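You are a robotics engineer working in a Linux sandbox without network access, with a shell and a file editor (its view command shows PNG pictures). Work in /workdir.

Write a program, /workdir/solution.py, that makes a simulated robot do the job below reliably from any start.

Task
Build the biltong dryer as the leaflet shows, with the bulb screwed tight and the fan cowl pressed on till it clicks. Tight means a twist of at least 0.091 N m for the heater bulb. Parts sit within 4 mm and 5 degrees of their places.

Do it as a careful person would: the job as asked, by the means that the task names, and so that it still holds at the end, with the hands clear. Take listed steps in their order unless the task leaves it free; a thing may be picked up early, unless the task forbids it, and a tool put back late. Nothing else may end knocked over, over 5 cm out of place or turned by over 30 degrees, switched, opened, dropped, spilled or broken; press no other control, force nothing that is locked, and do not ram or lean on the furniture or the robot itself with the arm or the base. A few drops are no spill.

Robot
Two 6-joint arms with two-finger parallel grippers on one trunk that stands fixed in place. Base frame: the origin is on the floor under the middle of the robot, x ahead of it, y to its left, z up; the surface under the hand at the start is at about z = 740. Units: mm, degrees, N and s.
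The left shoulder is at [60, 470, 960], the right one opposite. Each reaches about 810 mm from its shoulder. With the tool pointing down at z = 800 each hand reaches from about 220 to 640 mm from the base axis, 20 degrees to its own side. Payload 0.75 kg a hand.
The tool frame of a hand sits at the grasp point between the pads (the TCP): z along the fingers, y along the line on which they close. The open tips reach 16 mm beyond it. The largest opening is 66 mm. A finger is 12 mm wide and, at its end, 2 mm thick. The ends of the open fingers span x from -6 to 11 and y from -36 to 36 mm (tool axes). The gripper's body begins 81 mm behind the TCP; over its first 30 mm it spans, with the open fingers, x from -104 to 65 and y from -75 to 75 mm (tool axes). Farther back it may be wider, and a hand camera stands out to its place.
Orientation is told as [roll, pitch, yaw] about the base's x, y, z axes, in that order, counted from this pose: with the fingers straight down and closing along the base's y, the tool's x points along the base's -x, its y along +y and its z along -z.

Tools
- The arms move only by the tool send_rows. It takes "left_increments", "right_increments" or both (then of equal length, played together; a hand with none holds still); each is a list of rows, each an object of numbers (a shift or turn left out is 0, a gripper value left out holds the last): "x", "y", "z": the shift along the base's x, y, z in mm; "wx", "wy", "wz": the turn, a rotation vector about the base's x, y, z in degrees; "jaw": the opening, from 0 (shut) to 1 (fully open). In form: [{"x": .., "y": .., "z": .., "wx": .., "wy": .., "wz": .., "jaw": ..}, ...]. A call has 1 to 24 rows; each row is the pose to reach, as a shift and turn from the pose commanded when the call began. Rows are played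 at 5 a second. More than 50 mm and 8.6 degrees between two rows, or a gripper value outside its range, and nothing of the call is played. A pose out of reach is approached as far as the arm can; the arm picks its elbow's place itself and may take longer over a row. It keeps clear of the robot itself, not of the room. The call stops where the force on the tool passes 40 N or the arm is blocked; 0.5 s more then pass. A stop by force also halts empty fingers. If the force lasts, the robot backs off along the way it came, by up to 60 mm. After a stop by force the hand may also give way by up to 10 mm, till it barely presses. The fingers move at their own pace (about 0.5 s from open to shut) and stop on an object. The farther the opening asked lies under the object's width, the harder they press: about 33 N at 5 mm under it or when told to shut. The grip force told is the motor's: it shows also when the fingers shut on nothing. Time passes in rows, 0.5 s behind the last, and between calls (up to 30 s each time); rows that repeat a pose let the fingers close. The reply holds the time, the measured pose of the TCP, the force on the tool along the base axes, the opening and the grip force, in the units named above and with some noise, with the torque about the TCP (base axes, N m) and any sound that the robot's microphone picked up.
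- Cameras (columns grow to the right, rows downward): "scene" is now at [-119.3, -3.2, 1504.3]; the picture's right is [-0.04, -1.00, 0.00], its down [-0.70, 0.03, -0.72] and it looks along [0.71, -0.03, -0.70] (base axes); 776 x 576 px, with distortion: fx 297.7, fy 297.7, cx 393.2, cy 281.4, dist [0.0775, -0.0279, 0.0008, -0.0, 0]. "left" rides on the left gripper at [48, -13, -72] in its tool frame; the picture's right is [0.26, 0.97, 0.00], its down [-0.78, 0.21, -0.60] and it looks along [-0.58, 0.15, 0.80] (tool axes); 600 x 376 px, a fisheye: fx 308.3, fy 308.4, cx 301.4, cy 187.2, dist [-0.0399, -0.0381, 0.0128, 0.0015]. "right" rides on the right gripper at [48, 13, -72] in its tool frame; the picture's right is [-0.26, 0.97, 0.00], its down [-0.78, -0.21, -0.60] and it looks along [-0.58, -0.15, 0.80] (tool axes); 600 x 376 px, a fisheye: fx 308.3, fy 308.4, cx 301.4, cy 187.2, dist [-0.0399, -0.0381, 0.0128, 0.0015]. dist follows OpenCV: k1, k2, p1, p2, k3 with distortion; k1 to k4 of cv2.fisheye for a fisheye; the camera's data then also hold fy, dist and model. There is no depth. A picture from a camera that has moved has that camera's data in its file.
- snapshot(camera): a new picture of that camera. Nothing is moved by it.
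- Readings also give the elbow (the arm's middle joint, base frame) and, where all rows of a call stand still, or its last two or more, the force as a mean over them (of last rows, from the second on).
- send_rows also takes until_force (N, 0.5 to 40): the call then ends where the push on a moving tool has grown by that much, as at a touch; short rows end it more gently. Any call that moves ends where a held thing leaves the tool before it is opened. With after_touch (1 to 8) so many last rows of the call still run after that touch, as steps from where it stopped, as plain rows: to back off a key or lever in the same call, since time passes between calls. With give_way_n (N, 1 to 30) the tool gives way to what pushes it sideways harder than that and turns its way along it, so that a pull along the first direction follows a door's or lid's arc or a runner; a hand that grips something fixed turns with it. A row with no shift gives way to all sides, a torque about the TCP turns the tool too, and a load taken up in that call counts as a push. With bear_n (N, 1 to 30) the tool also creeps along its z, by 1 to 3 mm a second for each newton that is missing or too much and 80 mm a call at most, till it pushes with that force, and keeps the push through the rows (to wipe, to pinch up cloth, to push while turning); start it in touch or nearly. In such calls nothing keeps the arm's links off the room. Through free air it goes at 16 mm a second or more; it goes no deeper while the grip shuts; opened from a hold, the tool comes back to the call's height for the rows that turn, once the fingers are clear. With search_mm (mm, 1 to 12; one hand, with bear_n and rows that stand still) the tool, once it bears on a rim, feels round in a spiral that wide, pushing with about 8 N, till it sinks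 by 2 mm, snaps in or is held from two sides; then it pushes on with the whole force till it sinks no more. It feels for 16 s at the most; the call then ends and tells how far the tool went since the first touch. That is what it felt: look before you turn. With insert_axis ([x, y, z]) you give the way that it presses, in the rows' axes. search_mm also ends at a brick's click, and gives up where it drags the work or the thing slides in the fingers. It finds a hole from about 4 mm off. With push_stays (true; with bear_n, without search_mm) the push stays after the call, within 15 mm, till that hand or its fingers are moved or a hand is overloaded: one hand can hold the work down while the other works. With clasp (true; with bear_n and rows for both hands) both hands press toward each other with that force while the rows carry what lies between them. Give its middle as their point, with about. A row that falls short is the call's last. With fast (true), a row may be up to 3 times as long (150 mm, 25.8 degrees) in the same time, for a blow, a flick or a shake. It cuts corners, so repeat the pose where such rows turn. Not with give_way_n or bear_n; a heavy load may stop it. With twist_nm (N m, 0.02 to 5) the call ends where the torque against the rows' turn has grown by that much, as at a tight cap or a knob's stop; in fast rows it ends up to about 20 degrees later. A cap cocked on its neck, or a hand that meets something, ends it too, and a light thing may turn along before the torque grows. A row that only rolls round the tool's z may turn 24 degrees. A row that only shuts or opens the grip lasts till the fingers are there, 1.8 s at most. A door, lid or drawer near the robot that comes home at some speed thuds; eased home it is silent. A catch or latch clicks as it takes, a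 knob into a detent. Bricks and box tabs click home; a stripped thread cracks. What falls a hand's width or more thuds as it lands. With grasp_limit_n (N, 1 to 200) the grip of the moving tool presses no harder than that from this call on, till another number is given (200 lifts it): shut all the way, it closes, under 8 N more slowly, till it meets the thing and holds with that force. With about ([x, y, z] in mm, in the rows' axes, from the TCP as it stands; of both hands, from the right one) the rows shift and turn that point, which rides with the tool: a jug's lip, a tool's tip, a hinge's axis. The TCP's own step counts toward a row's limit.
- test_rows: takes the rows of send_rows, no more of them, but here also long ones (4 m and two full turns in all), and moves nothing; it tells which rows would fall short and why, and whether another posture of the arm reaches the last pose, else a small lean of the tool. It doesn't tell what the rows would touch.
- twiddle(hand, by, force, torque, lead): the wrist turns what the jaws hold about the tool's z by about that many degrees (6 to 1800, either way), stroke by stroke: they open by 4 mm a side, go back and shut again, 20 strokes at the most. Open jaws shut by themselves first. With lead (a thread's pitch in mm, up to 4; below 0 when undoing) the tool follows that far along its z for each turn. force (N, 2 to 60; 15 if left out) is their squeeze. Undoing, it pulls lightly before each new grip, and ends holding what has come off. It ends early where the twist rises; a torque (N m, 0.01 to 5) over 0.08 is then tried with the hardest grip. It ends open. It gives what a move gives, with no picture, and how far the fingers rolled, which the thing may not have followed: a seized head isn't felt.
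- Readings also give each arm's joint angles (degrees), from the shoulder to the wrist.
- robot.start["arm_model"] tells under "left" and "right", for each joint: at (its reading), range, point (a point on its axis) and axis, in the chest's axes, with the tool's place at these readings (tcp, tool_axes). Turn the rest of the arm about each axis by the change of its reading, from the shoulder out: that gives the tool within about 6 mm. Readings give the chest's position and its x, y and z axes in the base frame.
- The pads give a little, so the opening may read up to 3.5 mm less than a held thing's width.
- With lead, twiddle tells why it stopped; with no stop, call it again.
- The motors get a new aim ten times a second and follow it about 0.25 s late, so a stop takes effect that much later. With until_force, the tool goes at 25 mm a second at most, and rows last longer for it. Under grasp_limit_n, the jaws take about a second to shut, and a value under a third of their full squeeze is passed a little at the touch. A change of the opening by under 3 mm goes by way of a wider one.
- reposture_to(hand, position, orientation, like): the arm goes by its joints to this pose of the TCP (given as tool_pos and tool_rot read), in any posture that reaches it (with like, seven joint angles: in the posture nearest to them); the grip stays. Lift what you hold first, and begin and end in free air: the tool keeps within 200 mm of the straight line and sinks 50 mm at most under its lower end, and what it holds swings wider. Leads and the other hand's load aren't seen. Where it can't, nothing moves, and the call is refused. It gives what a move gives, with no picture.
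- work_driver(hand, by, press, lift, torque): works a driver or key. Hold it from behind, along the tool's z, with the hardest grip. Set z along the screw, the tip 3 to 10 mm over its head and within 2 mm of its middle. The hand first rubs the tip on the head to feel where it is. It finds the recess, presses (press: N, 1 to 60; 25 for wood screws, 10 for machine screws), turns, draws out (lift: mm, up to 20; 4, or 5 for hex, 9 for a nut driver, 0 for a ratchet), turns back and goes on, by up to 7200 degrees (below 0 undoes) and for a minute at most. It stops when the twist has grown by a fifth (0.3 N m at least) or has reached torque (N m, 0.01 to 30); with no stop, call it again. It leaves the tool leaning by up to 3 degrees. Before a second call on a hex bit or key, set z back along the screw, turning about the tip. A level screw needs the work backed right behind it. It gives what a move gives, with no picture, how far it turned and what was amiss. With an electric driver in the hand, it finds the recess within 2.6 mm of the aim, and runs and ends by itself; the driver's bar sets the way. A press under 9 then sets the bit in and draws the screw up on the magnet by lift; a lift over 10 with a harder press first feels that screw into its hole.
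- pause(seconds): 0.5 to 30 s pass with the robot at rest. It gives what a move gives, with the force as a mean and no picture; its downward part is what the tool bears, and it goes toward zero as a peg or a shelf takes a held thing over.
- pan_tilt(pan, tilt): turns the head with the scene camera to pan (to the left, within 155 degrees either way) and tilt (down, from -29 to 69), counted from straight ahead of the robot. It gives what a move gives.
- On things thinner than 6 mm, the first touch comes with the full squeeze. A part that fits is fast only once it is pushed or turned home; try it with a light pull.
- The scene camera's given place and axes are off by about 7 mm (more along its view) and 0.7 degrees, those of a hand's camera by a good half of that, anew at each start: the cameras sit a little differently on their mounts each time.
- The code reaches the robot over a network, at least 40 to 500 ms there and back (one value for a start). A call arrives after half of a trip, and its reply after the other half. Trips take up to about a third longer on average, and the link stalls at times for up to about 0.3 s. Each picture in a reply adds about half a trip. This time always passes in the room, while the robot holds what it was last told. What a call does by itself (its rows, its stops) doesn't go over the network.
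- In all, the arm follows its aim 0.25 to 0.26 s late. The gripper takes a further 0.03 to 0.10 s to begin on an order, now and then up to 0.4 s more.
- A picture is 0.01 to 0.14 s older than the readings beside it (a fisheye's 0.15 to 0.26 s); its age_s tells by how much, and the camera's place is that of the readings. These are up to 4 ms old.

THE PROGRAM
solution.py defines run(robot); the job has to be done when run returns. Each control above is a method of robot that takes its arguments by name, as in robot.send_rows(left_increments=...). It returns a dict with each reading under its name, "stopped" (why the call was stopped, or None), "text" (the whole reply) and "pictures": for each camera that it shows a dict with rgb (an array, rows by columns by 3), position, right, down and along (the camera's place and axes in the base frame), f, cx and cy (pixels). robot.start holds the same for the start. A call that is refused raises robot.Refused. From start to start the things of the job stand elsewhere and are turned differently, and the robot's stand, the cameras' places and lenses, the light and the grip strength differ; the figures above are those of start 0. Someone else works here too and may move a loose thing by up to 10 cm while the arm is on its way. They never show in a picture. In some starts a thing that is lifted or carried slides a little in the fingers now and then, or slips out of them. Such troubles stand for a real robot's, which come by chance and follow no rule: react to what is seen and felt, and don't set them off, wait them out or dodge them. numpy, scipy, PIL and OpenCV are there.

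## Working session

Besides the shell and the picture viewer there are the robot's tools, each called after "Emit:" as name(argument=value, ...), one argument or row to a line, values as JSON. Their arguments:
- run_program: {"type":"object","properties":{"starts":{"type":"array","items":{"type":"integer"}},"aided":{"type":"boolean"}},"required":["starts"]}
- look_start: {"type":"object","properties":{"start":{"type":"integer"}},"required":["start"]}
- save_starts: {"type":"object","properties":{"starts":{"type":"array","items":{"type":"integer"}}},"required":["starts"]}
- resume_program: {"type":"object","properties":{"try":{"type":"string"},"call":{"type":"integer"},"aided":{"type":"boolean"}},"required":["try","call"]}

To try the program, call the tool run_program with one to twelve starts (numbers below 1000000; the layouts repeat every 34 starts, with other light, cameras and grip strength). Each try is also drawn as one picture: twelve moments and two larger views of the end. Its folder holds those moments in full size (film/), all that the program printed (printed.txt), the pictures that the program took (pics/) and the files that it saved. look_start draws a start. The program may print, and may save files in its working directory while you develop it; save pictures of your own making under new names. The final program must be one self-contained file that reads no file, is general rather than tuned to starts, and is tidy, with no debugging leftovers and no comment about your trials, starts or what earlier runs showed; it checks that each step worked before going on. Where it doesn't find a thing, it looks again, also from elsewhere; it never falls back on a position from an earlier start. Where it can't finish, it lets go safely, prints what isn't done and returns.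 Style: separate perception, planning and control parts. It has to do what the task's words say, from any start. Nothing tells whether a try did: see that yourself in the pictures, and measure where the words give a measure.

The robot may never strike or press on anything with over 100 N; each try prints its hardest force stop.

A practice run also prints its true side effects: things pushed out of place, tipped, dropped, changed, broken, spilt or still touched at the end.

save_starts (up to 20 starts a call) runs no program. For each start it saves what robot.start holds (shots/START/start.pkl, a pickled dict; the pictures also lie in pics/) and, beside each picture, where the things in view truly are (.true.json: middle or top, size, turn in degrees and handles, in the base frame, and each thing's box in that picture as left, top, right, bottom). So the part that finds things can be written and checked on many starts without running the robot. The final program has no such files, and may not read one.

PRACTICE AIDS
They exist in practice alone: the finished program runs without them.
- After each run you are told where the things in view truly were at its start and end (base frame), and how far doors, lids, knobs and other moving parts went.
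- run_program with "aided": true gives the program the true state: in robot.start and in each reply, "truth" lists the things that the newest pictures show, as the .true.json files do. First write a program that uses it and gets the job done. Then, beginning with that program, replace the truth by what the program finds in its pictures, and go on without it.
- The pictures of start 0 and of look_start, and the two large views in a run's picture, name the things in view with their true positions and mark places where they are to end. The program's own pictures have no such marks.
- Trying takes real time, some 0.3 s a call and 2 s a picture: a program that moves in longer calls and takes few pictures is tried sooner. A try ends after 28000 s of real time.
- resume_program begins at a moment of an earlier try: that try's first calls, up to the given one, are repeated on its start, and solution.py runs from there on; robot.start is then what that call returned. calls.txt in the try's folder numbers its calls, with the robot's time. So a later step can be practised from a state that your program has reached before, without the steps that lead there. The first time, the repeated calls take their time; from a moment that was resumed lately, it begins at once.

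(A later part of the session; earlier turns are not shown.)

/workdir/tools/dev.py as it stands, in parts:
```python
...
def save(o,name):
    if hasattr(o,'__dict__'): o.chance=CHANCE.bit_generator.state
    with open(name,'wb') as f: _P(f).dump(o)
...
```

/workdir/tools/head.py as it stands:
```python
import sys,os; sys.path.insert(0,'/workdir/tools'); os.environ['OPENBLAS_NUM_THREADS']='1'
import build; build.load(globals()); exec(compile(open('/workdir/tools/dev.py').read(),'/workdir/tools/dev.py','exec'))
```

View /workdir/view/a.png

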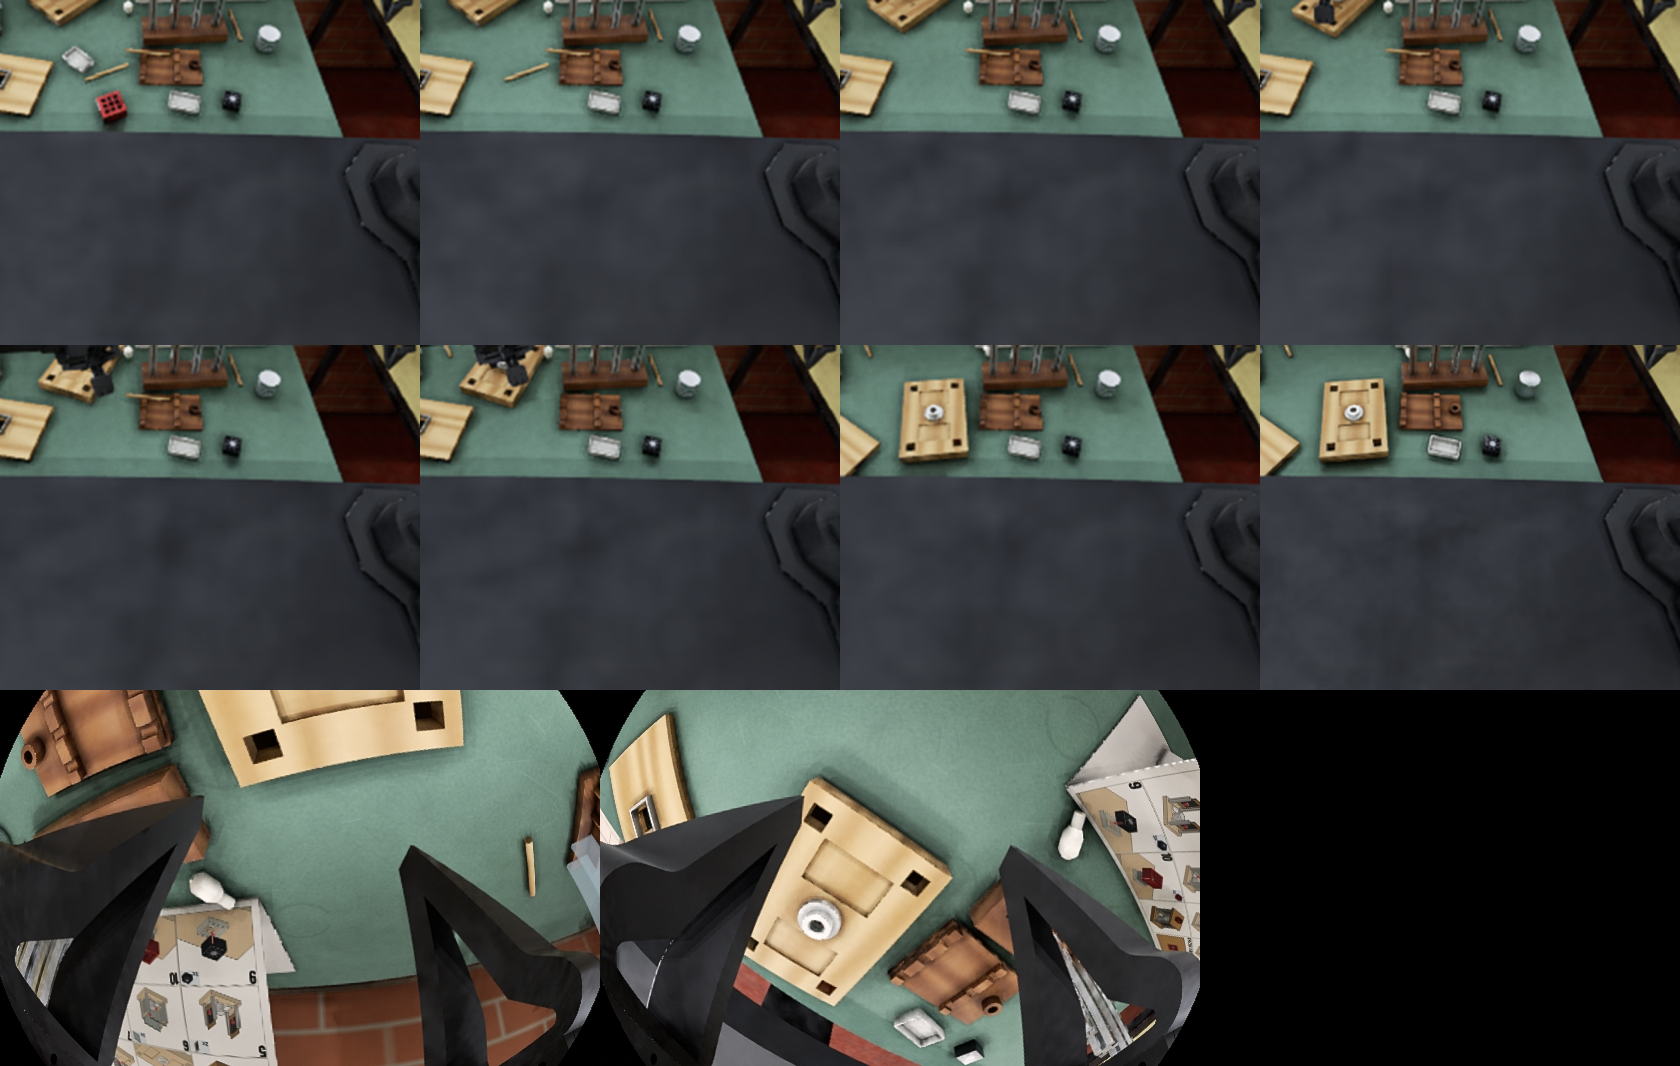

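View /workdir/runs/050_start243/film.png

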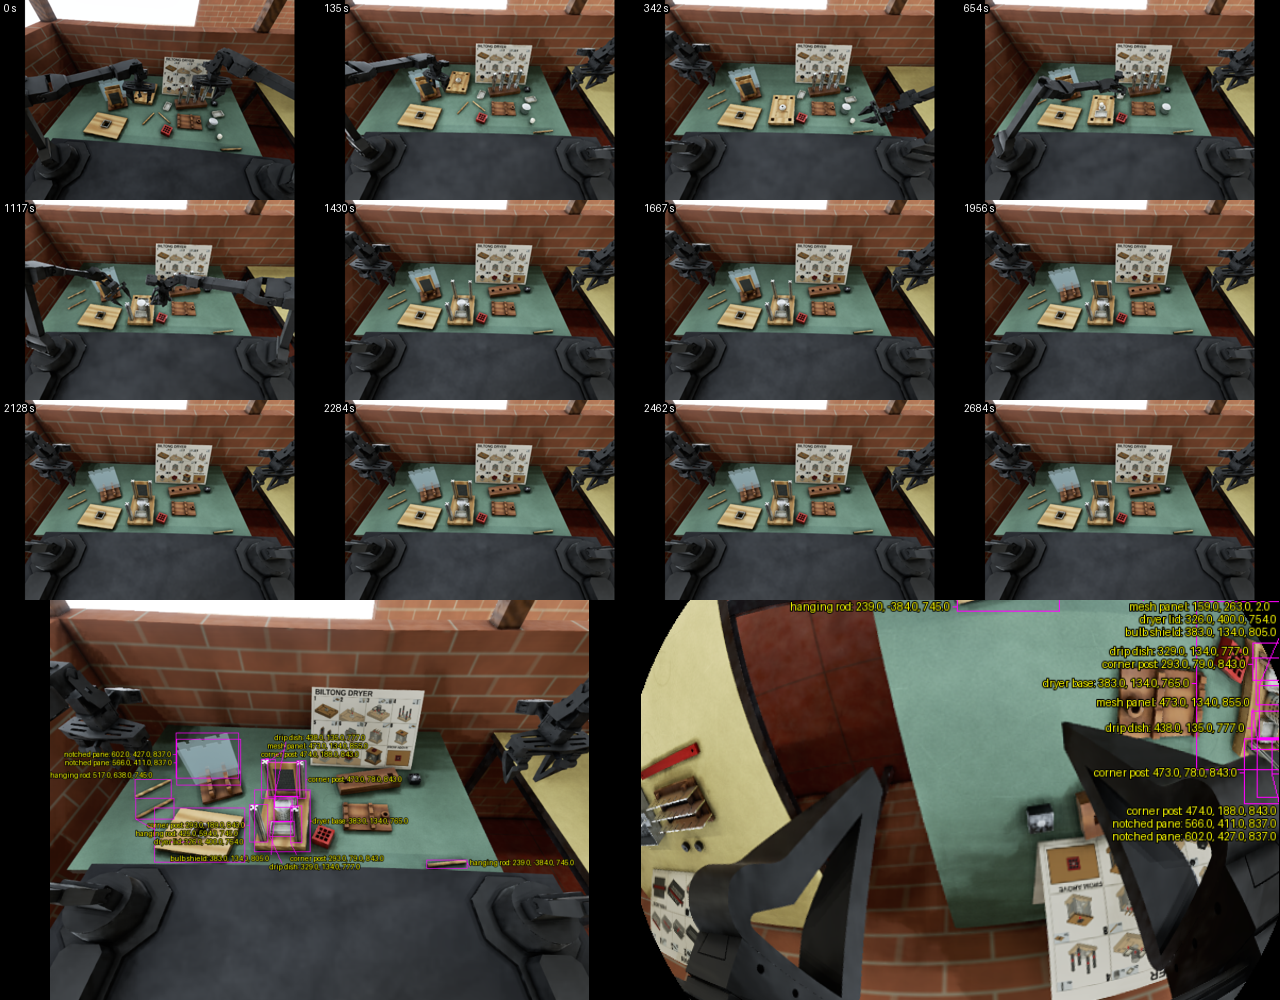

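```bash
cd /workdir; grep -n "def floor_gaps" -A200 src/5_planning.py | sed -n 1,135p | cut -d- -f2- ; grep -n "STEADY" src/2_kit.py src/5_planning.py | head -5
```

```text
369:def floor_gaps(kind, poses, things):
    """For each thing and each pose of a kind, how far their footprints are apart."""
    gaps = np.empty((len(things), len(poses)), np.float32)
    own = poses[:, :2, :2]
    for gap, thing in zip(gaps, things):
        sides = thing.pose[:2, :3] * thing.kind.bounds.half
        heading = turn(Z, bearing(max(sides.T, key=norm)))[:2, :2]
        axes = np.concatenate([own, np.broadcast_to(heading, own.shape)], 2)
        apart = np.abs(np.einsum("ni,nij->nj", thing.middle[:2] - poses[:, :2, 3], axes))
        gap[:] = (apart - kind.bounds.half[:2] @ np.abs(own.transpose(0, 2, 1) @ axes)
                  - np.abs(sides.T @ axes).sum(1)).max(1)
    return gaps


def lies_on(upper, lower):
    higher = min(upper.middle[2] - lower.middle[2], upper.pose[2, 3] - lower.pose[2, 3])
    return higher > 4 > clearance(*upper.beads, [lower])


def edge_gaps(kind, poses, table):
    return -np.max([table.distance(apply(poses, corner[None])[:, 0]) for corner in kind.bounds.corners[::2]], 0)


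def free_poses(kind, attitude, table, things):
    """Poses of a kind all over the table, and the room that each has round it."""
    x, y, yaw = grid(*[np.arange(low, high, 20) for low, high in WORK_AREA.T], np.arange(0, kind.period or 360, 15)).T
    poses = move(x, y, TABLE_Z) @ turn(Z, yaw)
    room = np.minimum(floor_gaps(kind, poses, things).min(0), edge_gaps(kind, poses, table))
    return poses @ attitude, room - norm(attitude[:2, 3])


def refuge(space, kind, hold, table):
    """A free pose on the table where a hand can stand its load, just as it holds it."""
    poses, room = free_poses(kind, np.eye(4), table, space.obstacles)
    some = CHANCE.permutation(np.flatnonzero(room > 12))[:1500]
    poses = poses[some] @ turn(Z, kind.period * CHANCE.integers(4, size=len(some)))
    tools = poses @ inv(hold)
    joints = joints_for(space.hand, np.stack([tools, tools @ move(z=-60), move(z=GRIPS[kind].lift) @ tools]))
    costs = strain(joints).max(0) - np.minimum(room[some], 60) / 20
    for i in np.argsort(costs)[:300]:
        if np.isfinite(costs[i]) and space.clearance(joints[:, i], 15, TABLE_Z - 12).min() > 10:
            return poses[i]
    raise Trouble(f"there is no place to put the {kind.name} down")


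def resting_place(thing, goal, table, obstacles, later_obstacles, keep_out, attitude):
    """A transfer to the free pose on the table from which a thing best gets on to its goal later, or None."""
    kind, grips = thing.kind, GRIPS[thing.kind]
    poses, room = free_poses(kind, attitude, table, obstacles + keep_out)
    reach = np.array([norm(poses[:, :2, 3] - SHOULDER[hand][:2], axis=1) for hand in HANDS])
    some = np.concatenate([CHANCE.permutation(np.flatnonzero((room > 12) & (reach.min(0) > 240) & (within < 660)))[:60]
                           for within in (reach.max(0), reach.min(0))])
    poses, to, on = poses[some], [], []
    for hand in HANDS:
        there = handling_costs(hand, kind, poses).min(1) + grips.costs
        to.append(there + handling_costs(hand, kind, thing.pose, obstacles).min(0))
        on.append(there + handling_costs(hand, kind, goal, later_obstacles, ENTRIES[kind].height).min(0))
    crowding = -np.minimum(room[some], 60) / 20
    order = np.argsort(np.min(to, (0, 2)) + np.minimum(np.min(on, (0, 2)), 40) + crowding)
    least, best = np.inf, None
    for count, i in enumerate(order[:50]):
        transfer = Transfer(kind, thing.pose, poses[i], obstacles, grips.lift)
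        cost = transfer.cost + min(Transfer(kind, poses[i], goal, later_obstacles).cost, 40) + crowding[i]
        if cost < least:
            least, best = cost, transfer
        if count > max(5, least):
            break
    return best


def allotment_costs(parts, goals, obstacles=None):
    """What it costs at best to bring like parts to their goals. Without obstacles, for each row of goals."""
    kind = parts[0].kind
    grips, costs = GRIPS[kind], 60.0
    for hand in HANDS:
        taking = np.array([handling_costs(hand, kind, part.pose, obstacles).min(0) for part in parts]) + grips.costs
        leaving = np.stack([handling_costs(hand, kind, goal, obstacles, ENTRIES[kind].height).min(-2)
                            for goal in np.moveaxis(goals, -3, 0)], -2)
        direct = (leaving[..., None, :] + taking).min(-1)
        relayed = leaving.min(-1, keepdims=True) + (3 if kind in STEADY else 25 if kind is POST else 60)
        costs = np.minimum(costs, np.minimum(direct, relayed))
    orders = np.array(list(itertools.permutations(range(len(parts)))))
    return costs[..., np.arange(len(parts)), orders].sum(-1).min(-1)


def scene_before(kind, things, base):
    """The things as they will stand when it is a kind's turn, with the base at this pose."""
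    earlier = list(itertools.takewhile(lambda other: other is not kind, PLACES))
    return ([thing for thing in things if thing.kind not in earlier + [BASE]] + [Thing(BASE, base)]
            + [Thing(other, base @ place) for other in earlier for place in PLACES[other]])


def screwing_postures(hand, bulb):
    """Postures with the tool on the axis of a bulb, or of each of a stack, and the wrist's last joint at its middle."""
    return joints_for(hand, bulb @ move(z=40) @ FINGERS_DOWN) * [1, 1, 1, 1, 1, 0]


def steadying_postures(hand, base):
    """Postures in which shut fingertips bear on the base far from its middle, with the hand leaning outward."""
    spots = np.vstack([grid([-102, 102], [-28, 28]), grid([-62, 62], [-67, 67])])
    index, swing, tilt, roll = grid(range(len(spots)), [-40, 0, 40], [30, 42, 54], np.arange(0, 360, 45)).T
    x, y = spots[index.astype(int)].T
    tools = (base @ move(x, y, DECK + 3) @ turn(Z, bearing(np.c_[x, y]) + swing) @ turn(Y, tilt) @ turn(Z, roll)
             @ FINGERS_DOWN @ move(-4, 0, -17))
    joints = joints_for(hand, np.stack([tools, move(z=25) @ tools]))
    return joints[0, np.isfinite(strain(joints)).all(0) & (np.ptp(joints, axis=0).max(1) < 40)]


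def screwing_choices(base, obstacles, angle):
    """Yields the ways to screw the bulb in by strokes of an angle: the cost, the hand, and both hands' postures."""
    for hand, other in itertools.permutations(HANDS):
        upright, holds = screwing_postures(hand, base @ PLACES[BULB][0]), steadying_postures(other, base)
        if not np.isfinite(strain(upright)) or not len(holds):
            continue
        hold_rooms = Space(other, obstacles + arm_pieces(hand, upright, 40)[3:], 0).clearance(holds, 30)
        for middle in range(-80, 81, 40):
            stroke = upright + (middle + SIDE[hand] * np.linspace(angle, -angle, 7)[:, None] / 2) * np.eye(6)[5]
            swept = [piece for tool in tool_pose(hand, stroke) for piece in hand_pieces(tool, 40)]
            rooms = np.minimum(hold_rooms, Space(other, swept, 0).clearance(holds, 30))
            rooms = np.minimum(rooms, Space(hand, obstacles, 40).palm_clearance(stroke).min())
            costs = np.where(rooms > 3, strain(upright) + strain(holds) + abs(middle) / 100 - rooms / 4, np.inf)
            if np.isfinite(costs.min()):
                yield costs.min(), hand, stroke[0], holds[costs.argmin()]


def screwing_plan(base, obstacles):
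    """The widest stroke that has room: its angle, its hand, the posture where it begins, and that of the other hand."""
    for angle in STROKES:
        if choices := list(screwing_choices(base, obstacles, angle)):
            return angle, *min(choices, key=lambda choice: choice[0])[1:]
    raise Trouble("there is no room to hold the base and turn the bulb")


def pressing_plan(cowl, obstacles):
    """The hand and posture with which to press two fingertips on the cowl's top."""
src/2_kit.py:157:STEADY = (BULB, DISH, SHIELD, ROD, LID, FAN, COWL)  # the kinds that stand firmly on the bare table
src/5_planning.py:448:        relayed = leaving.min(-1, keepdims=True) + (3 if kind in STEADY else 25 if kind is POST else 60)
src/5_planning.py:569:    loose = [thing for thing in things if thing.kind in STEADY]
```

```bash
cd /workdir; grep -n reposture runs/050_start243/calls.txt | head -30 | tr '\n' ' '; echo; ls runs/050_start243/pics | grep png | sort -n | awk -F_ '$1>560' | head -120 | tr '\n' ' '; echo; awk '$2>1650 && $2<1960' runs/050_start243/calls.txt | awk '{printf "%s:%d:%s ", $1,$2,substr($4,1,3)}'
```

```text
1:1 0.9 s reposture_to 3:3 6.7 s reposture_to 44:44 139.2 s reposture_to 46:46 145.6 s reposture_to 212:212 544.0 s reposture_to 214:214 546.9 s reposture_to 225:225 565.5 s reposture_to 228:228 570.7 s reposture_to 362:362 860.2 s reposture_to 365:365 869.2 s reposture_to 367:367 871.4 s reposture_to 369:369 873.8 s reposture_to 370:370 874.8 s reposture_to 386:386 910.6 s reposture_to 580:580 1301.4 s reposture_to 583:583 1309.0 s reposture_to 584:584 1309.8 s reposture_to 627:627 1424.0 s reposture_to 629:629 1429.8 s reposture_to 688:688 1583.4 s reposture_to 689:689 1584.3 s reposture_to 775:775 1798.5 s reposture_to 780:780 1811.4 s reposture_to 833:833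 1954.8 s reposture_to 834:834 1955.7 s reposture_to 889:889 2101.7 s reposture_to 890:890 2102.5 s reposture_to 946:946 2262.5 s reposture_to 947:947 2263.3 s reposture_to 998:998 2400.3 s reposture_to 
564_left.png 565_right.png 567_left.png 568_right.png 574_left.png 575_right.png 583_left.png 584_right.png 588_left.png 597_right.png 598_left.png 600_right.png 602_right.png 603_left.png 606_right.png 611_right.png 612_left.png 614_right.png 621_right.png 622_left.png 624_right.png 628_left.png 640_scene.png 642_left.png 645_left.png 648_scene.png 651_left.png 654_left.png 656_scene.png 658_left.png 661_left.png 666_right.png 668_right.png 672_scene.png 674_left.png 677_left.png 681_left.png 685_scene.png 687_left.png 689_left.png 692_scene.png 694_left.png 697_left.png 699_scene.png 702_left.png 705_left.png 709_right.png 711_right.png 713_scene.png 716_left.png 719_left.png 722_right.png 725_right.png 730_left.png 733_left.png 738_right.png 740_right.png 746_scene.png 749_left.png 752_left.png 754_scene.png 756_left.png 759_left.png 761_scene.png 763_left.png 766_left.png 771_right.png 774_right.png 777_scene.png 779_left.png 782_left.png 786_right.png 789_right.png 792_left.png 795_left.png 799_left.png 808_right.png 809_left.png 811_right.png 812_left.png 818_right.png 819_left.png 826_right.png 827_left.png 831_left.png 838_scene.png 840_left.png 843_left.png 846_scene.png 848_left.png 851_left.png 856_right.png 858_right.png 860_scene.png 862_left.png 865_left.png 868_right.png 871_right.png 875_left.png 878_left.png 883_right.png 887_right.png 892_scene.png 894_left.png 897_left.png 900_scene.png 902_left.png 905_left.png 910_right.png 913_right.png 916_scene.png 919_left.png 922_left.png 926_right.png 929_right.png 933_left.png 936_left.png 941_right.png 944_right.png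 948_scene.png 
714:1652:sen 715:1652:sna 716:1655:sen 717:1658:sen 718:1659:sna 719:1662:sen 720:1666:sen 721:1666:sna 722:1670:sen 723:1670:sna 724:1674:sen 725:1677:sen 726:1677:sna 727:1680:sen 728:1684:sen 729:1688:sen 730:1688:sna 731:1691:sen 732:1695:sen 733:1695:sna 734:1700:sen 735:1706:sen 736:1706:sna 737:1709:sen 738:1712:sen 739:1713:sna 740:1718:sen 741:1722:sen 742:1726:sen 743:1726:sna 744:1727:sen 745:1731:sen 746:1732:sen 747:1735:sen 748:1739:sen 749:1743:sen 750:1746:sen 751:1750:sen 752:1750:sna 753:1750:sna 754:1753:sen 755:1753:sna 756:1753:sna 757:1758:sen 758:1762:sen 759:1766:sen 760:1770:sen 761:1770:sna 762:1771:sna 763:1775:sen 764:1778:sen 765:1779:sen 766:1780:sen 767:1784:sen 768:1785:sen 769:1785:sna 770:1785:sna 771:1790:sen 772:1793:sen 773:1797:sen 774:1797:sna 775:1798:rep 776:1799:sen 777:1802:sen 778:1806:sen 779:1810:sen 780:1811:rep 781:1811:sna 782:1815:sen 783:1815:sna 784:1819:sen 785:1823:sen 786:1823:sna 787:1827:sen 788:1830:sen 789:1830:sna 790:1834:sen 791:1835:sna 792:1839:sen 793:1843:sen 794:1843:sna 795:1846:sen 796:1849:sen 797:1853:sen 798:1856:sen 799:1857:sna 800:1861:sen 801:1861:sna 802:1866:sen 803:1866:sna 804:1871:sen 805:1871:sna 806:1875:sen 807:1878:sen 808:1878:sna 809:1884:sen 810:1887:sen 811:1888:sna 812:1892:sen 813:1897:sen 814:1897:sna 815:1900:sen 816:1903:sen 817:1907:sen 818:1907:sna 819:1913:sen 820:1918:sen 821:1918:sna 822:1922:sen 823:1925:sen 824:1929:sen 825:1933:sen 826:1933:sna 827:1937:sen 828:1942:sen 829:1946:sen 830:1946:sna 831:1950:sen 832:1953:sen 833:1954:rep 834:1955:rep 835:1955:sna 836:1959:sen 
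```

```bash
cd /workdir; sed -n 515,640p src/5_planning.py; python - <<'E'
from PIL import Image, ImageDraw
names='588_left 597_right 598_left 600_right 602_right 603_left 606_right 611_right 612_left 614_right 621_right 622_left 624_right 628_left 640_scene'.split()
W=Image.new('RGB',(1680,263*4))
for i,n in enumerate(names):
    m=Image.open(f'runs/050_start243/pics/{n}.png').convert('RGB').resize((420,263)); ImageDraw.Draw(m).text((4,4),n,fill='yellow'); W.paste(m,(420*(i%4),263*(i//4)))
W.save('view/a.png')
E
awk '$1>565 && $1<632' runs/050_start243/calls.txt | awk '{printf "%s:%d:%s ", $1,$2,substr($4,1,3)}'
```

```text
def raking_plan(rod, obstacles):
    """The hand and the tool poses of a stroke that comes down behind a rod and rolls it toward the robot.

    To reach that far, the wrist may be straighter than it is elsewhere. None if there is no room for such a stroke.
    """
    along, yaw, tilt = grid(range(-40, 41, 20), (90, 270), range(-60, 61, 3)).T
    hands = (move(along) @ turn(Z, yaw) @ FINGERS_DOWN @ turn(Y, np.outer([1, 1, 0.8], tilt))
             @ move(5 * np.sign(tilt) - 4, 0, -17))
    choices = []
    for hand in HANDS:
        outward = np.sign((rod.middle - SHOULDER[hand]) @ rod.pose[:3, 1])
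        tips = rod.pose @ move(0, outward * np.array([8, 14, -34]), np.array([20, 1, 14]))
        tools = tips[:, None] @ hands
        joints = joints_for(hand, tools)
        costs = strain(joints + [0, 0, 0, 0, 6, 0]).max(0) + (tilt / 25) ** 2 + np.abs(along) / 20
        costs[Space(hand, obstacles, 30).clearance(np.nan_to_num(joints), 12, TABLE_Z - 12).min(0) < 2] = np.inf
        if np.isfinite(costs.min()) and clearance(*Thing(ROD, rod.pose @ move(y=-30 * outward)).beads, obstacles) > 3:
            choices.append((costs.min(), hand, tools[:, costs.argmin()]))
    return min(choices, key=lambda choice: choice[0])[1:] if choices else None


def building_costs(base, things):
    """How awkward the build is with the base at a pose. A stack of poses is judged by the arms' postures alone."""
    costs = 2 * np.minimum(50, np.min([strain(screwing_postures(hand, base @ PLACES[BULB][0])) for hand in HANDS], 0))
    for kind in (POST, MESH, PANE, LID):
        parts = [thing for thing in things if thing.kind is kind]
        obstacles = None
        if base.ndim == 2:
            obstacles = [thing for thing in scene_before(kind, things, base) if thing.kind is not kind]
        if parts:
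            costs = costs + allotment_costs(parts, base[..., None, :, :] @ PLACES[kind][:len(parts)], obstacles)
    return costs


def cheapest_ways(tolls, start):
    """Costs and predecessors of the cheapest ways through a grid of x, y and yaw. Turning on the spot costs more."""
    index = np.arange(tolls.size).reshape(tolls.shape)
    free = np.flatnonzero(np.isfinite(tolls))
    steps = grid(*[(-1, 0, 1)] * 3)[:13].astype(int)
    ends = np.array([np.roll(index, step, (0, 1, 2)).flat[free] for step in steps])
    costs = (norm(steps, axis=1) + 1.5 * ~steps[:, :2].any(1))[:, None] * (tolls.flat[free] + tolls.flat[ends]) / 2
    usable = np.isfinite(costs)
    graph = csr_matrix((costs[usable], (np.broadcast_to(free, ends.shape)[usable], ends[usable])), (tolls.size,) * 2)
    return dijkstra(graph, directed=False, indices=start, return_predecessors=True)


def base_route(base, things, table, turning_cost):
    """The poses through which to slide the base to where both hands build best, and the things in its way."""
    offsets = np.arange(-70, 70) * 10.0
    xs, ys = (at + offsets[np.abs(at + offsets - middle) < span]
              for at, middle, span in zip(base.middle, (500, 150), (300, 400)))
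    x, y, yaw = grid(xs, ys, bearing(base.pose[:3, 0]) + np.arange(0, 180, 5)).T
    poses = move(x, y, base.pose[2, 3]) @ turn(Z, yaw)
    start = np.argmin(np.hypot(x - base.middle[0], y - base.middle[1]))
    loose = [thing for thing in things if thing.kind in STEADY]
    fixed = [thing for thing in things if thing not in loose + [base]]
    fixed_gaps, loose_gaps = floor_gaps(BASE, poses, fixed), floor_gaps(BASE, poses, loose)
    room = np.minimum(fixed_gaps.min(0), edge_gaps(BASE, poses, table) + 8)
    touched = loose_gaps < np.clip(loose_gaps[:, [start]] - 1, 0, 9)
    efforts = np.array([6.0 if thing.kind is LID else 2.5 for thing in loose])
    tolls = 0.05 + 0.02 * np.maximum(0, 15 - room) + 0.1 * efforts @ touched
    tolls = np.where(room > min(5, room[start] - 1), tolls, np.inf).reshape(len(xs), len(ys), -1)
    tolls[[0, -1]] = tolls[:, [0, -1]] = np.inf
    lengths, before = cheapest_ways(tolls, start)
    reach = np.max([np.hypot(x - at[0], y - at[1]) for at in SHOULDER.values()], 0)
    ends = np.flatnonzero(np.isfinite(lengths) & (room > 12))
    ends = np.r_[start, CHANCE.permutation(ends[np.argsort(reach[ends])][:9000])[:350]]
    tall = [thing.middle[2] + thing.kind.bounds.half[2] > TABLE_Z + 80 for thing in fixed]
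    costs = np.maximum(0, 50 - fixed_gaps[tall][:, ends].min(0)) / 10
    choices = []
    for end, cost in zip(ends, costs):
        route = [end]
        while route[0] != start:
            route.insert(0, before[route[0]])
        in_way = touched[:, route].any(1)
        squeeze = np.maximum(0, min(12, room[start]) - room[route].min()) / 3
        turning = turning_cost * np.count_nonzero(np.diff(yaw[route]))
        choices.append((cost + efforts @ in_way + squeeze + 0.04 * len(route) + turning + 2 * (end != start),
                        route, in_way))
    promising = np.argsort([choice[0] for choice in choices] + building_costs(poses[ends], things))[:30]
    _, route, in_way = choices[min(promising, key=lambda i: choices[i][0] + building_costs(poses[ends[i]], things))]
    return (move(x[route], y[route], base.pose[2, 3]) @ turn(Z, np.unwrap(yaw[route], period=180)),
            list(itertools.compress(loose, in_way)))


def flat_on_table(pose):
    return move(*pose[:2, 3], TABLE_Z) @ turn(Z, bearing(pose[:3, 0]))


def legs_of(route):
    """Splits a route into legs of at most about 80 mm or 20 degrees."""
    steps = np.array([difference(after, before) for before, after in itertools.pairwise(route)])
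    numbers = np.cumsum(np.maximum(norm(steps[:, :2], axis=1) / 80, np.abs(steps[:, 5]) / 20)).astype(int)
    return [route[1:][numbers == number][::-2][::-1] for number in np.unique(numbers)]


def rest_of_route(route, pose):
    """The route from a pose on, which lies on it or near it."""
    gaps = norm(apply(route, SOCKETS) - apply(pose, SOCKETS), axis=2).max(1)
    return np.concatenate([[pose], route[np.flatnonzero(gaps <= max(gaps.min(), 9)).max() + 1:]])


def making_way(holder, home, others, table, cost):
    """A short route for the stand or the rack, to the free pose close to its home that costs least."""
    middles = home + np.vstack([circle(radius, 0, 12) for radius in (20, 33)])
    poses = move(*(middles - holder.middle)[:, :2].T) @ holder.pose
    room = np.minimum(floor_gaps(holder.kind, poses, others).min(0), edge_gaps(holder.kind, poses, table))
    goal = min([holder.pose, *poses[room > 4]], key=lambda pose: cost(pose) + (pose is not holder.pose))
    return np.linspace(holder.pose, goal, 3)


def sliding_grip(kind, route, obstacles):
    """The grip that takes a thing farthest along a route, and the number of poses that it gets through."""
    grips, choices = GRIPS[kind], []
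    for hand in HANDS:
        taking = handling_costs(hand, kind, route[0], obstacles) + grips.costs
        joints = joints_for(hand, route[:, None, None] @ grips.poses)
        strains = np.where(np.abs(np.diff(joints, axis=0, prepend=joints[:1])).max(-1) < 30, strain(joints), np.inf)
        counts = np.isfinite(np.cumsum(strains, 0)).sum(0)
        costs = taking + np.nan_to_num(strains, posinf=0).mean(0) + 20 * (counts < len(route)) - counts
        space = Space(hand, obstacles, grips.widths[0] + OPEN_TO_LEAVE)
        for i, j in zip(*np.unravel_index(np.argsort(costs, None)[:25], costs.shape)):
            if np.isfinite(costs[i, j]):
                count = np.cumprod(space.clearance(joints[:counts[i, j], i, j], 10) > 3).sum()
                cost = costs[i, j] + 20 * (count < counts[i, j]) + counts[i, j] - count
                choices += [(cost, grips.choose(hand, j, i, i), count)] if count > 1 else []
566:1267:sen 567:1267:sna 568:1268:sna 569:1272:sen 570:1272:sna 571:1277:sen 572:1280:sen 573:1285:sen 574:1285:sna 575:1287:sen 576:1290:sen 577:1292:sen 578:1295:sen 579:1300:sen 580:1301:rep 581:1306:sen 582:1308:sen 583:1309:rep 584:1309:rep 585:1310:sna 586:1313:sen 587:1314:sna 588:1317:sen 589:1321:sen 590:1321:sna 591:1324:sen 592:1327:sen 593:1328:sna 594:1331:sen 595:1334:sen 596:1334:sna 597:1340:sen 598:1344:sen 599:1344:sna 600:1350:sen 601:1350:sna 602:1355:sen 603:1355:sna 604:1359:sen 605:1363:sen 606:1363:sna 607:1366:sen 608:1370:sen 609:1373:sen 610:1377:sen 611:1377:sna 612:1382:sen 613:1382:sna 614:1386:sen 615:1391:sen 616:1395:sen 617:1395:sna 618:1400:sen 619:1400:sna 620:1405:sen 621:1409:sen 622:1409:sna 623:1413:sen 624:1417:sen 625:1422:sen 626:1423:sna 627:1424:rep 628:1428:sen 629:1429:rep 630:1429:sna 631:1433:sen 
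```

View /workdir/view/a.png

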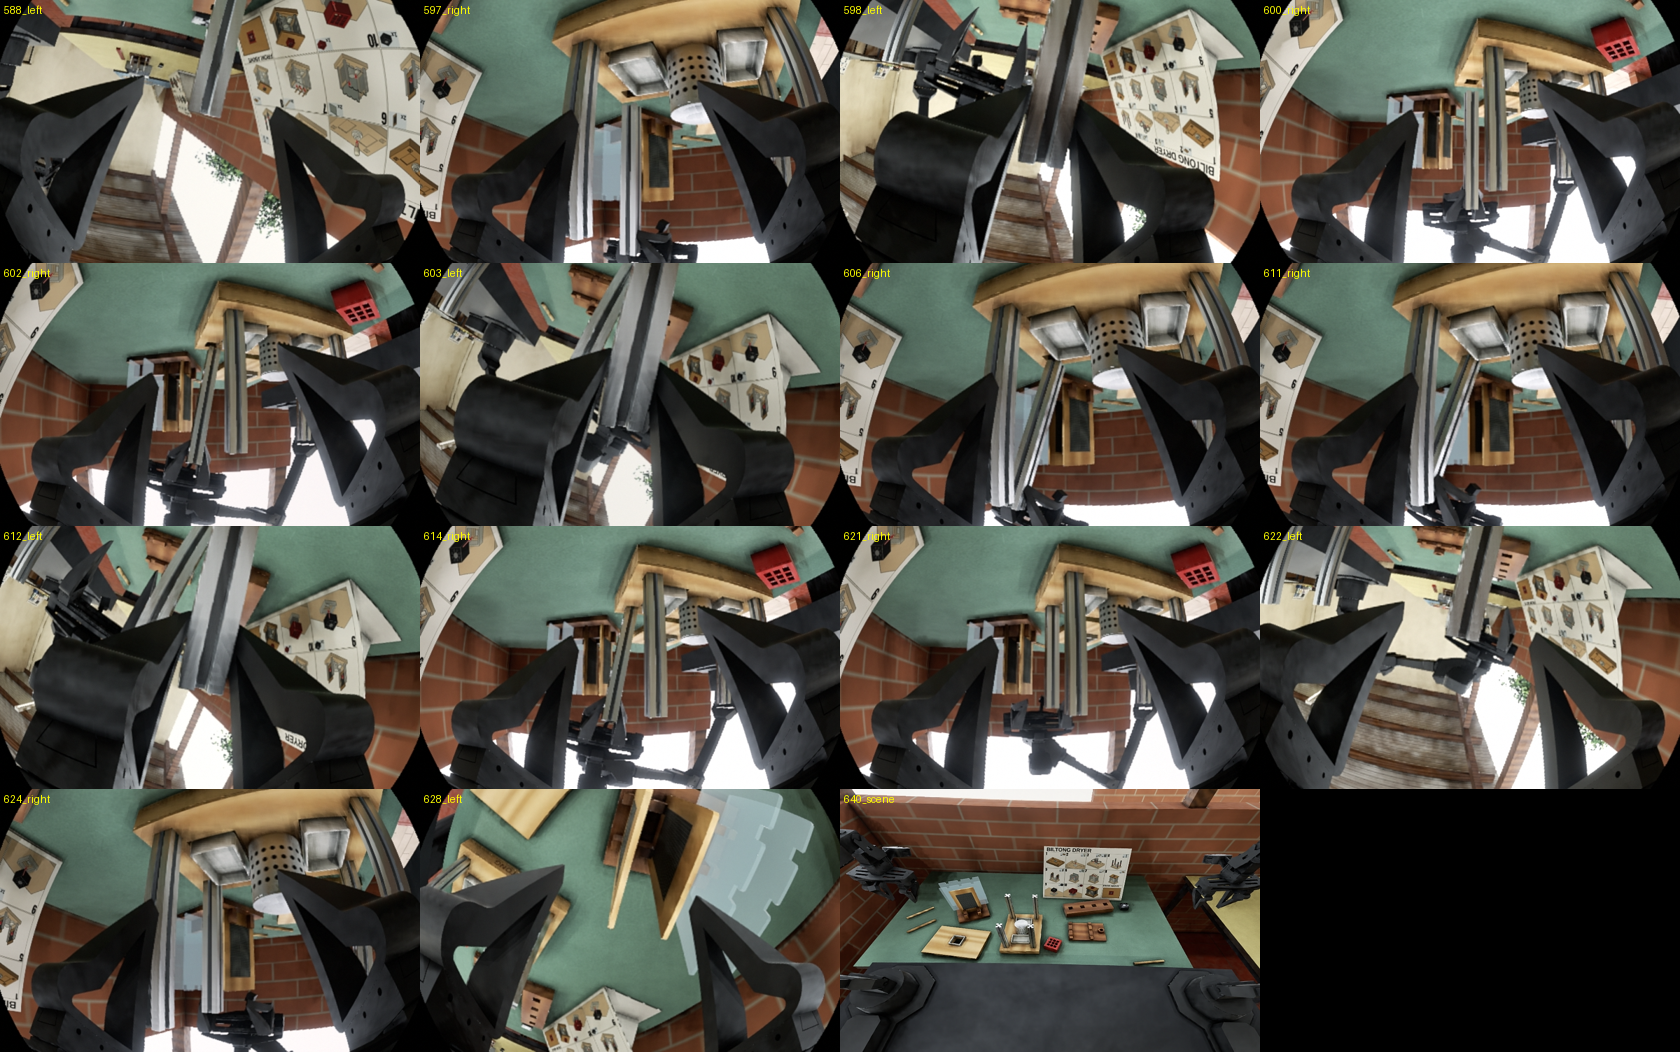

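```bash
cd /workdir; for r in 049 050; do for d in runs/${r}_start*; do a=$(stat -c %Y $d/solution.py); f=$(ls -tr $d/pics/*.png | head -1); l=$(ls -t $d/pics/*.png | head -1); echo $d $(date -u -d @$a +%T) $(date -u -d @$(stat -c %Y $f) +%T) $(date -u -d @$(stat -c %Y $l) +%T) $(date -u -d @$(stat -c %Y $d/film.png) +%T) $(ls $d/pics/*.png | wc -l) $(wc -l < $d/calls.txt); done | sort -k3; done
python - <<'E'
from PIL import Image, ImageDraw
W=Image.new('RGB',(1800,1350))
for i,n in enumerate((242,244,246,255,262,263,265,267,268)):
    import glob
    f=sorted(glob.glob(f'runs/050_start{n}/film/*.png'))[-1]
    m=Image.open(f).convert('RGB').crop((90,60,450,330)).resize((600,450),Image.LANCZOS); ImageDraw.Draw(m).text((4,4),str(n),fill='yellow'); W.paste(m,(600*(i%3),450*(i//3)))
W.save('view/a.png')
E
```

```text
runs/049_start209 08:58:30 00:00:00 00:00:00 00:00:00 203 772
runs/049_start214 08:56:47 00:00:00 00:00:00 00:00:00 212 826
runs/049_start223 09:00:47 00:00:00 00:00:00 00:00:00 217 972
runs/049_start225 09:00:59 00:00:00 00:00:00 00:00:00 220 851
runs/049_start232 09:01:07 00:00:00 00:00:00 00:00:00 226 872
runs/049_start230 08:56:44 00:00:00 00:00:00 00:00:00 229 890
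runs/049_start216 08:56:43 00:00:00 00:00:00 00:00:00 232 960
runs/049_start211 08:58:34 00:00:00 00:00:00 00:00:00 237 906
runs/049_start213 09:00:38 00:00:00 00:00:00 00:00:00 241 910
runs/049_start215 08:58:25 00:00:00 00:00:00 00:00:00 242 949
runs/049_start204 08:56:42 00:00:00 00:00:00 00:00:00 244 944
runs/049_start207 08:58:29 00:00:00 00:00:00 00:00:00 262 1031
runs/050_start268 10:21:16 00:00:00 00:00:00 00:00:00 205 804
runs/050_start255 10:21:49 00:00:00 00:00:00 00:00:00 213 801
runs/050_start263 10:21:13 00:00:00 00:00:00 00:00:00 214 891
runs/050_start269 10:21:52 00:00:00 00:00:00 00:00:00 216 850
runs/050_start262 10:20:34 00:00:00 00:00:00 00:00:00 217 825
runs/050_start267 10:21:52 00:00:00 00:00:00 00:00:00 222 851
runs/050_start244 10:21:51 00:00:00 00:00:00 00:00:00 224 864
runs/050_start242 10:21:15 00:00:00 00:00:00 00:00:00 224 877
runs/050_start265 10:20:32 00:00:00 00:00:00 00:00:00 225 846
runs/050_start246 10:20:32 00:00:00 00:00:00 00:00:00 226 912
runs/050_start243 10:21:12 00:00:00 00:00:00 00:00:00 310 1105
runs/050_start239 10:20:33 00:00:00 00:00:00 00:00:00 72 327
```

View /workdir/view/a.png

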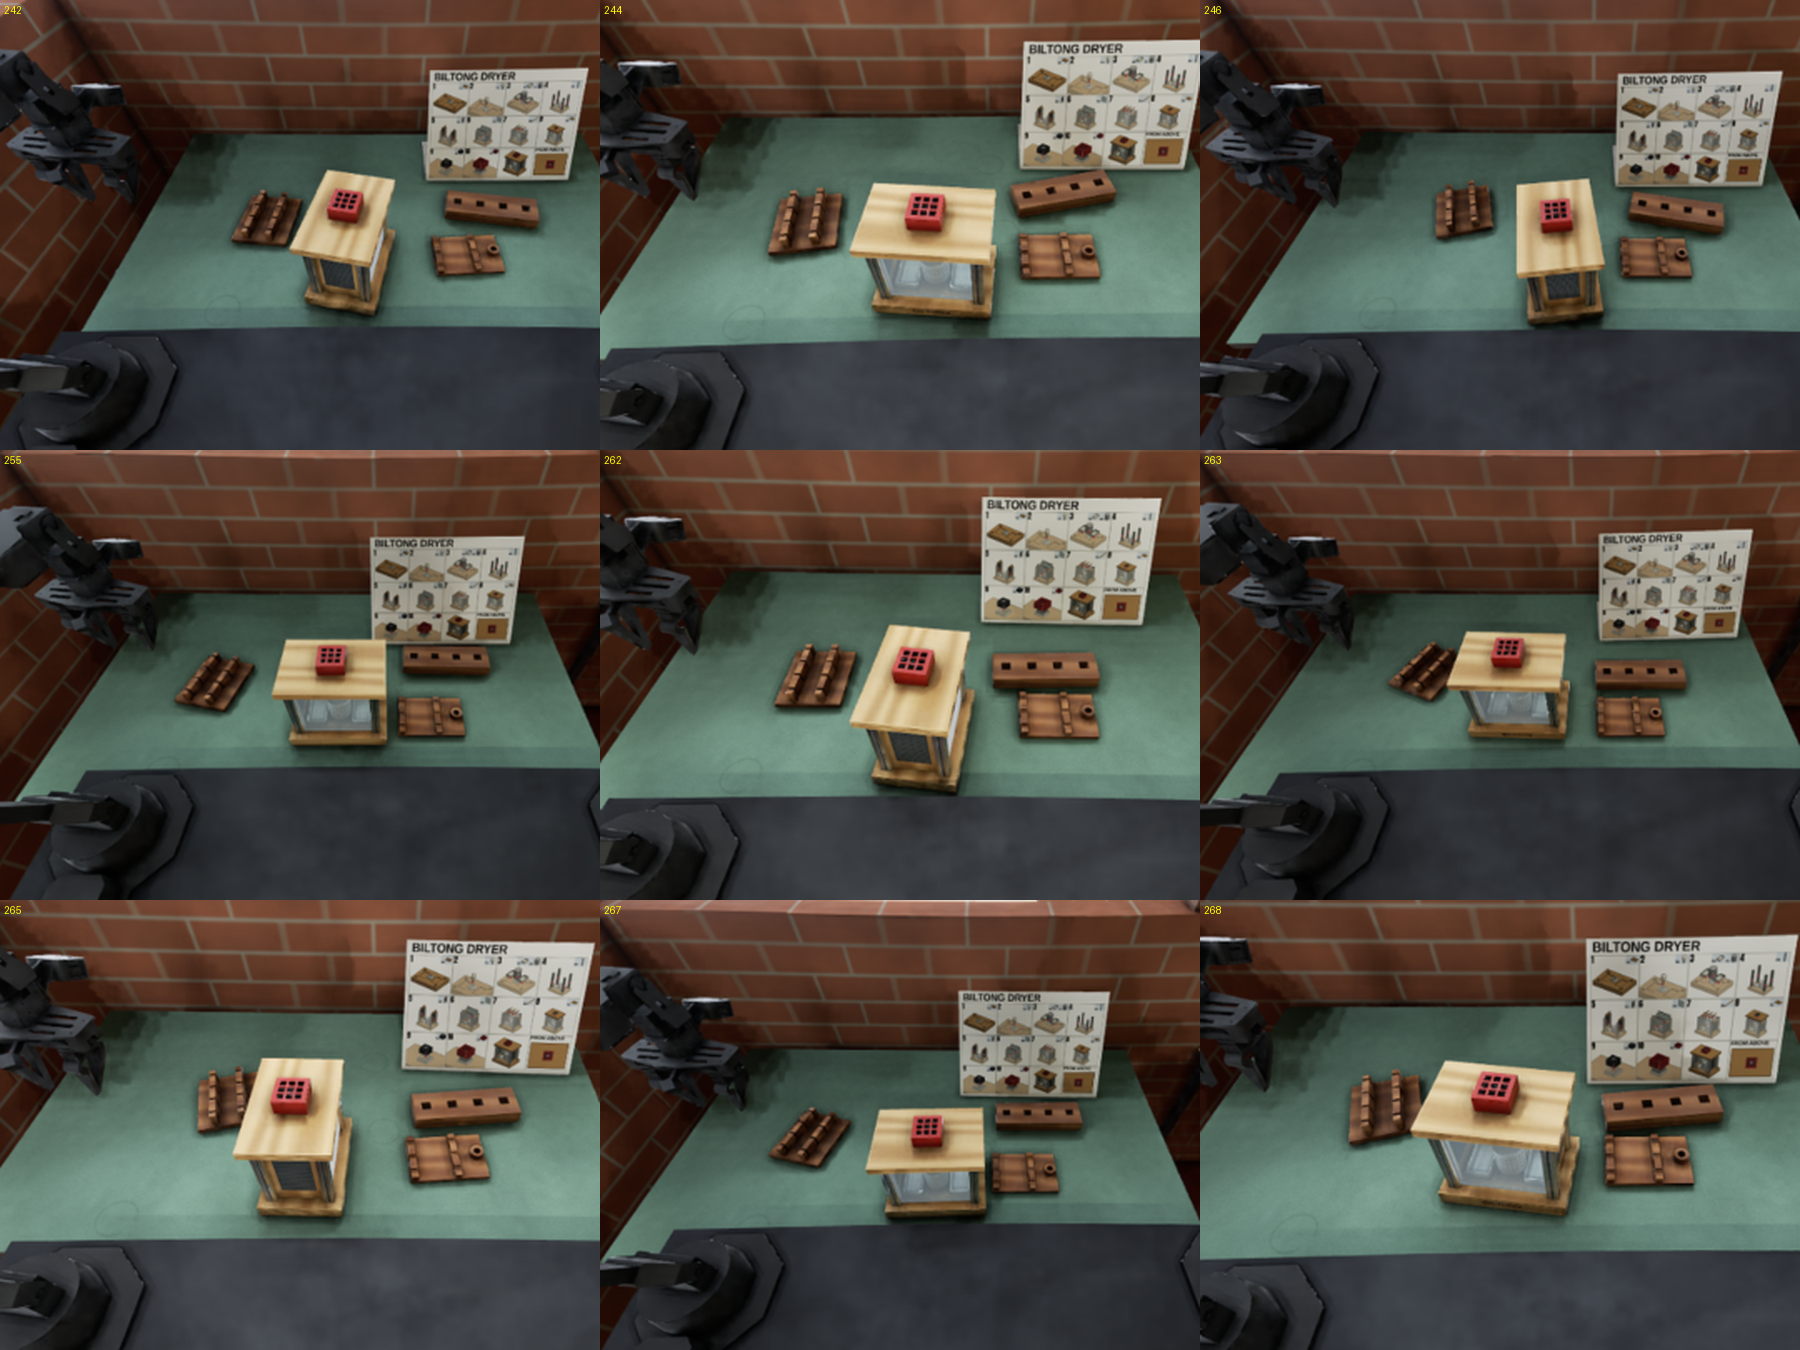

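```bash
cd /workdir; python - <<'E'
from PIL import Image, ImageDraw
names='221_scene 251_scene 262_left 282_left 285_left 291_left 296_left 299_left 304_left 306_left 309_left 314_left 316_left 322_left 327_left 331_left 336_left 338_left 343_left 346_left'.split()
W=Image.new('RGB',(1800,282*5))
for i,n in enumerate(names):
    m=Image.open(f'runs/050_start239/pics/{n}.png').convert('RGB')
    if 'scene' in n: m=m.crop((230,200,500,369))
    m=m.resize((450,282)); ImageDraw.Draw(m).text((4,4),n,fill='yellow'); W.paste(m,(450*(i%4),282*(i//4)))
W.save('view/a.png')
E
cat tools/dry.py | head -150
```

```text
# kinematic dry run from survey checkpoints: python tools/dry.py [-v] [-sSEED] starts...
import os,sys,glob,time; os.environ['STDOUT']='1'
exec(open('/workdir/tools/head.py').read())
V='-v' in sys.argv; SEED=([int(a[2:]) for a in sys.argv if a.startswith('-s')]+[0])[0]; rng=np.random.default_rng(SEED)
Arm.push=0.0; Arm.in_command=True
class R:
    n=0
    class Refused(Exception): pass
    def __getattr__(s,n): return lambda **k: dict(stopped=None,text='click')
def put(a,j,noise=0):
    a.reading=j-a.calibration.offsets+rng.normal(0,noise,6)
    if a.load: a.load.pose=a.tool@a.hold
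def follow(a,path,speed=170,gap=None,push=0.0):
    assert np.isfinite(path[-1]).all(); put(a,path[-1],.15); a.push=push
    if gap is not None: a.gap=gap
Arm.follow=follow
Arm.settle=lambda a,goal,offset=np.eye(4),tolerance=None: put(a,joints_for(a.hand,goal@inv(offset)),.05)
def sg(a,g): a.gap=min(g,WIDEST_GAP)
Arm.set_gap=sg; Arm.take_command=lambda a:None
def grip(a,t,w): a.gap=w-1; a.origin=t.pose; a.load,a.hold,a.held_gap=t,inv(a.tool)@t.pose,a.gap
Arm.grip=grip; Arm.play=lambda a,*x,**k: dict(stopped='twist_nm' in k,text='click')
Arm.press=lambda a,*x: setattr(a,'heard_click',True)
Eyes.take=lambda s,c: None
find_in_hand=lambda *a: None; refine=lambda *a,**k: True; fit=lambda *a,**k: []; relate=lambda *a,**k:(np.eye(4),1,1)
Builder.bulb_height=lambda s,a,b: 31
class Outline:
    def __init__(s,*a): s.points=[]
_rk=Workshop.rake
def rake(s,rod,h,t):
    EV.append('rake%s%d'%(h[0],180-lean(t[0]))); _rk(s,rod,h,t); rod.pose=move(*(t[2]-t[1])[:2,3]*.5)@rod.pose
Workshop.rake=rake
_wp=watching_postures
def watching_postures(space,mount,part,goal,dryer,facing):
    r=_wp(space,mount,part,goal,dryer,facing); T=tool_pose(space.hand,np.array(r)); s=unit(goal[:3,3]-(T@mount)[:,:3,3])
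    if V: print('   look',part.kind.name,'angle %d'%np.degrees(np.arccos(s[0]@s[1]-1e-9)),'dist',norm(part.pose[:3,3]-(T@mount)[:,:3,3],axis=1).round(),'dip',np.degrees(np.arcsin(-s[:,2])).round(),'base corners',[int((visibility(t@mount,apply(dryer[0].pose,BASE.bulk[0].corners),space.obstacles+hand_pieces(t,66)[:2])>0).sum()) for t in T])
    return r
Builder.span=lambda *a: np.zeros(2)
Workshop.find_again=lambda *a: None; Workshop.look_for=lambda *a: None
Arm.heard_click=False; Builder.homes={}; Builder.shifts=collections.Counter(); Builder.stalls=0; rod_astray=lambda *a:0; Builder.base_is_set=True; Builder.bulb_is_tight=False
EV=[]
for e in ENTRIES.values(): e.play=12
_b=Workshop.fetch
def fetch(s,t,g):
    tr=sys._getframe(1).f_locals['transfer']
    EV.append('%s%s%.0f'%(t.kind.name.split()[-1][:4] if t.kind is not MESH else 'mesh',tr.grip.hand[0].upper() if sys._getframe(1).f_code.co_name=='add' else '>',tr.cost))
    if t.kind in PANELS: EV[-1]+='r%d'%abs(np.degrees(np.arcsin((t.pose@g.pose)[2,1]))).round()
    if V: print(EV[-1],desc(t),'tilt %d'%lean(tr.grip.pose),tr.goal[:3,3].round())
    return _b(s,t,g)
Workshop.fetch=fetch
_sl=Workshop.slide
def slide(s,t,r):
    if t.kind in (STAND,RACK): EV.append('holder%s'%(r[-1]-r[0])[:2,3].round())
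    _sl(s,t,r)
Workshop.slide=slide
def _t(self,m,thing=None): EV.append('!(%s)'%m); Exception.__init__(self,m); self.thing=thing
Trouble.__init__=_t
def survey_ck(n):
    fs=[f for f in glob.glob('/workdir/runs/*_start*/ck*.pkl') if int(f.split('start')[1].split('/')[0])%34==n and int(f.split('ck')[-1][:-4])<58]
    return sorted(fs,key=lambda f:(f.split('_start')[0],-int(f.split('ck')[-1][:-4])))[-1]
def load(n):
    o=restore(survey_ck(n) if isinstance(n,int) else n,R()); b=o if isinstance(o,Builder) else Builder(o)
    for a,t in itertools.permutations(b.shop.arms.values()): a.twin=t
    for t in b.shop.things: level(t)
    for h in b.shop.all(STAND,RACK):
        for t in b.standing_in(h):
            if not hasattr(t,'seat'): t.seat=inv(h.pose)@t.pose
    return b
if __name__=='__main__':
  for n in [a for a in sys.argv[1:] if a[0]!='-']:
    CHANCE=np.random.default_rng(SEED); [l.clear() for g in GRIPS.values() for l in g.tried.values()]; EV.clear(); t=time.time(); b=load(int(n) if n.isdigit() else n)
    try:
        if n.isdigit(): b.set_base(); EV.append('@%d,%d,%d'%(*b.base.pose[:2,3],bearing(b.base.pose[:3,0])))
        b.build()
    except Exception as e:
        EV.append('FAILED')
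        if V or not isinstance(e,Trouble): traceback.print_exc()
    print(n,'%.0fs'%(time.time()-t),' '.join(EV),flush=True)
```

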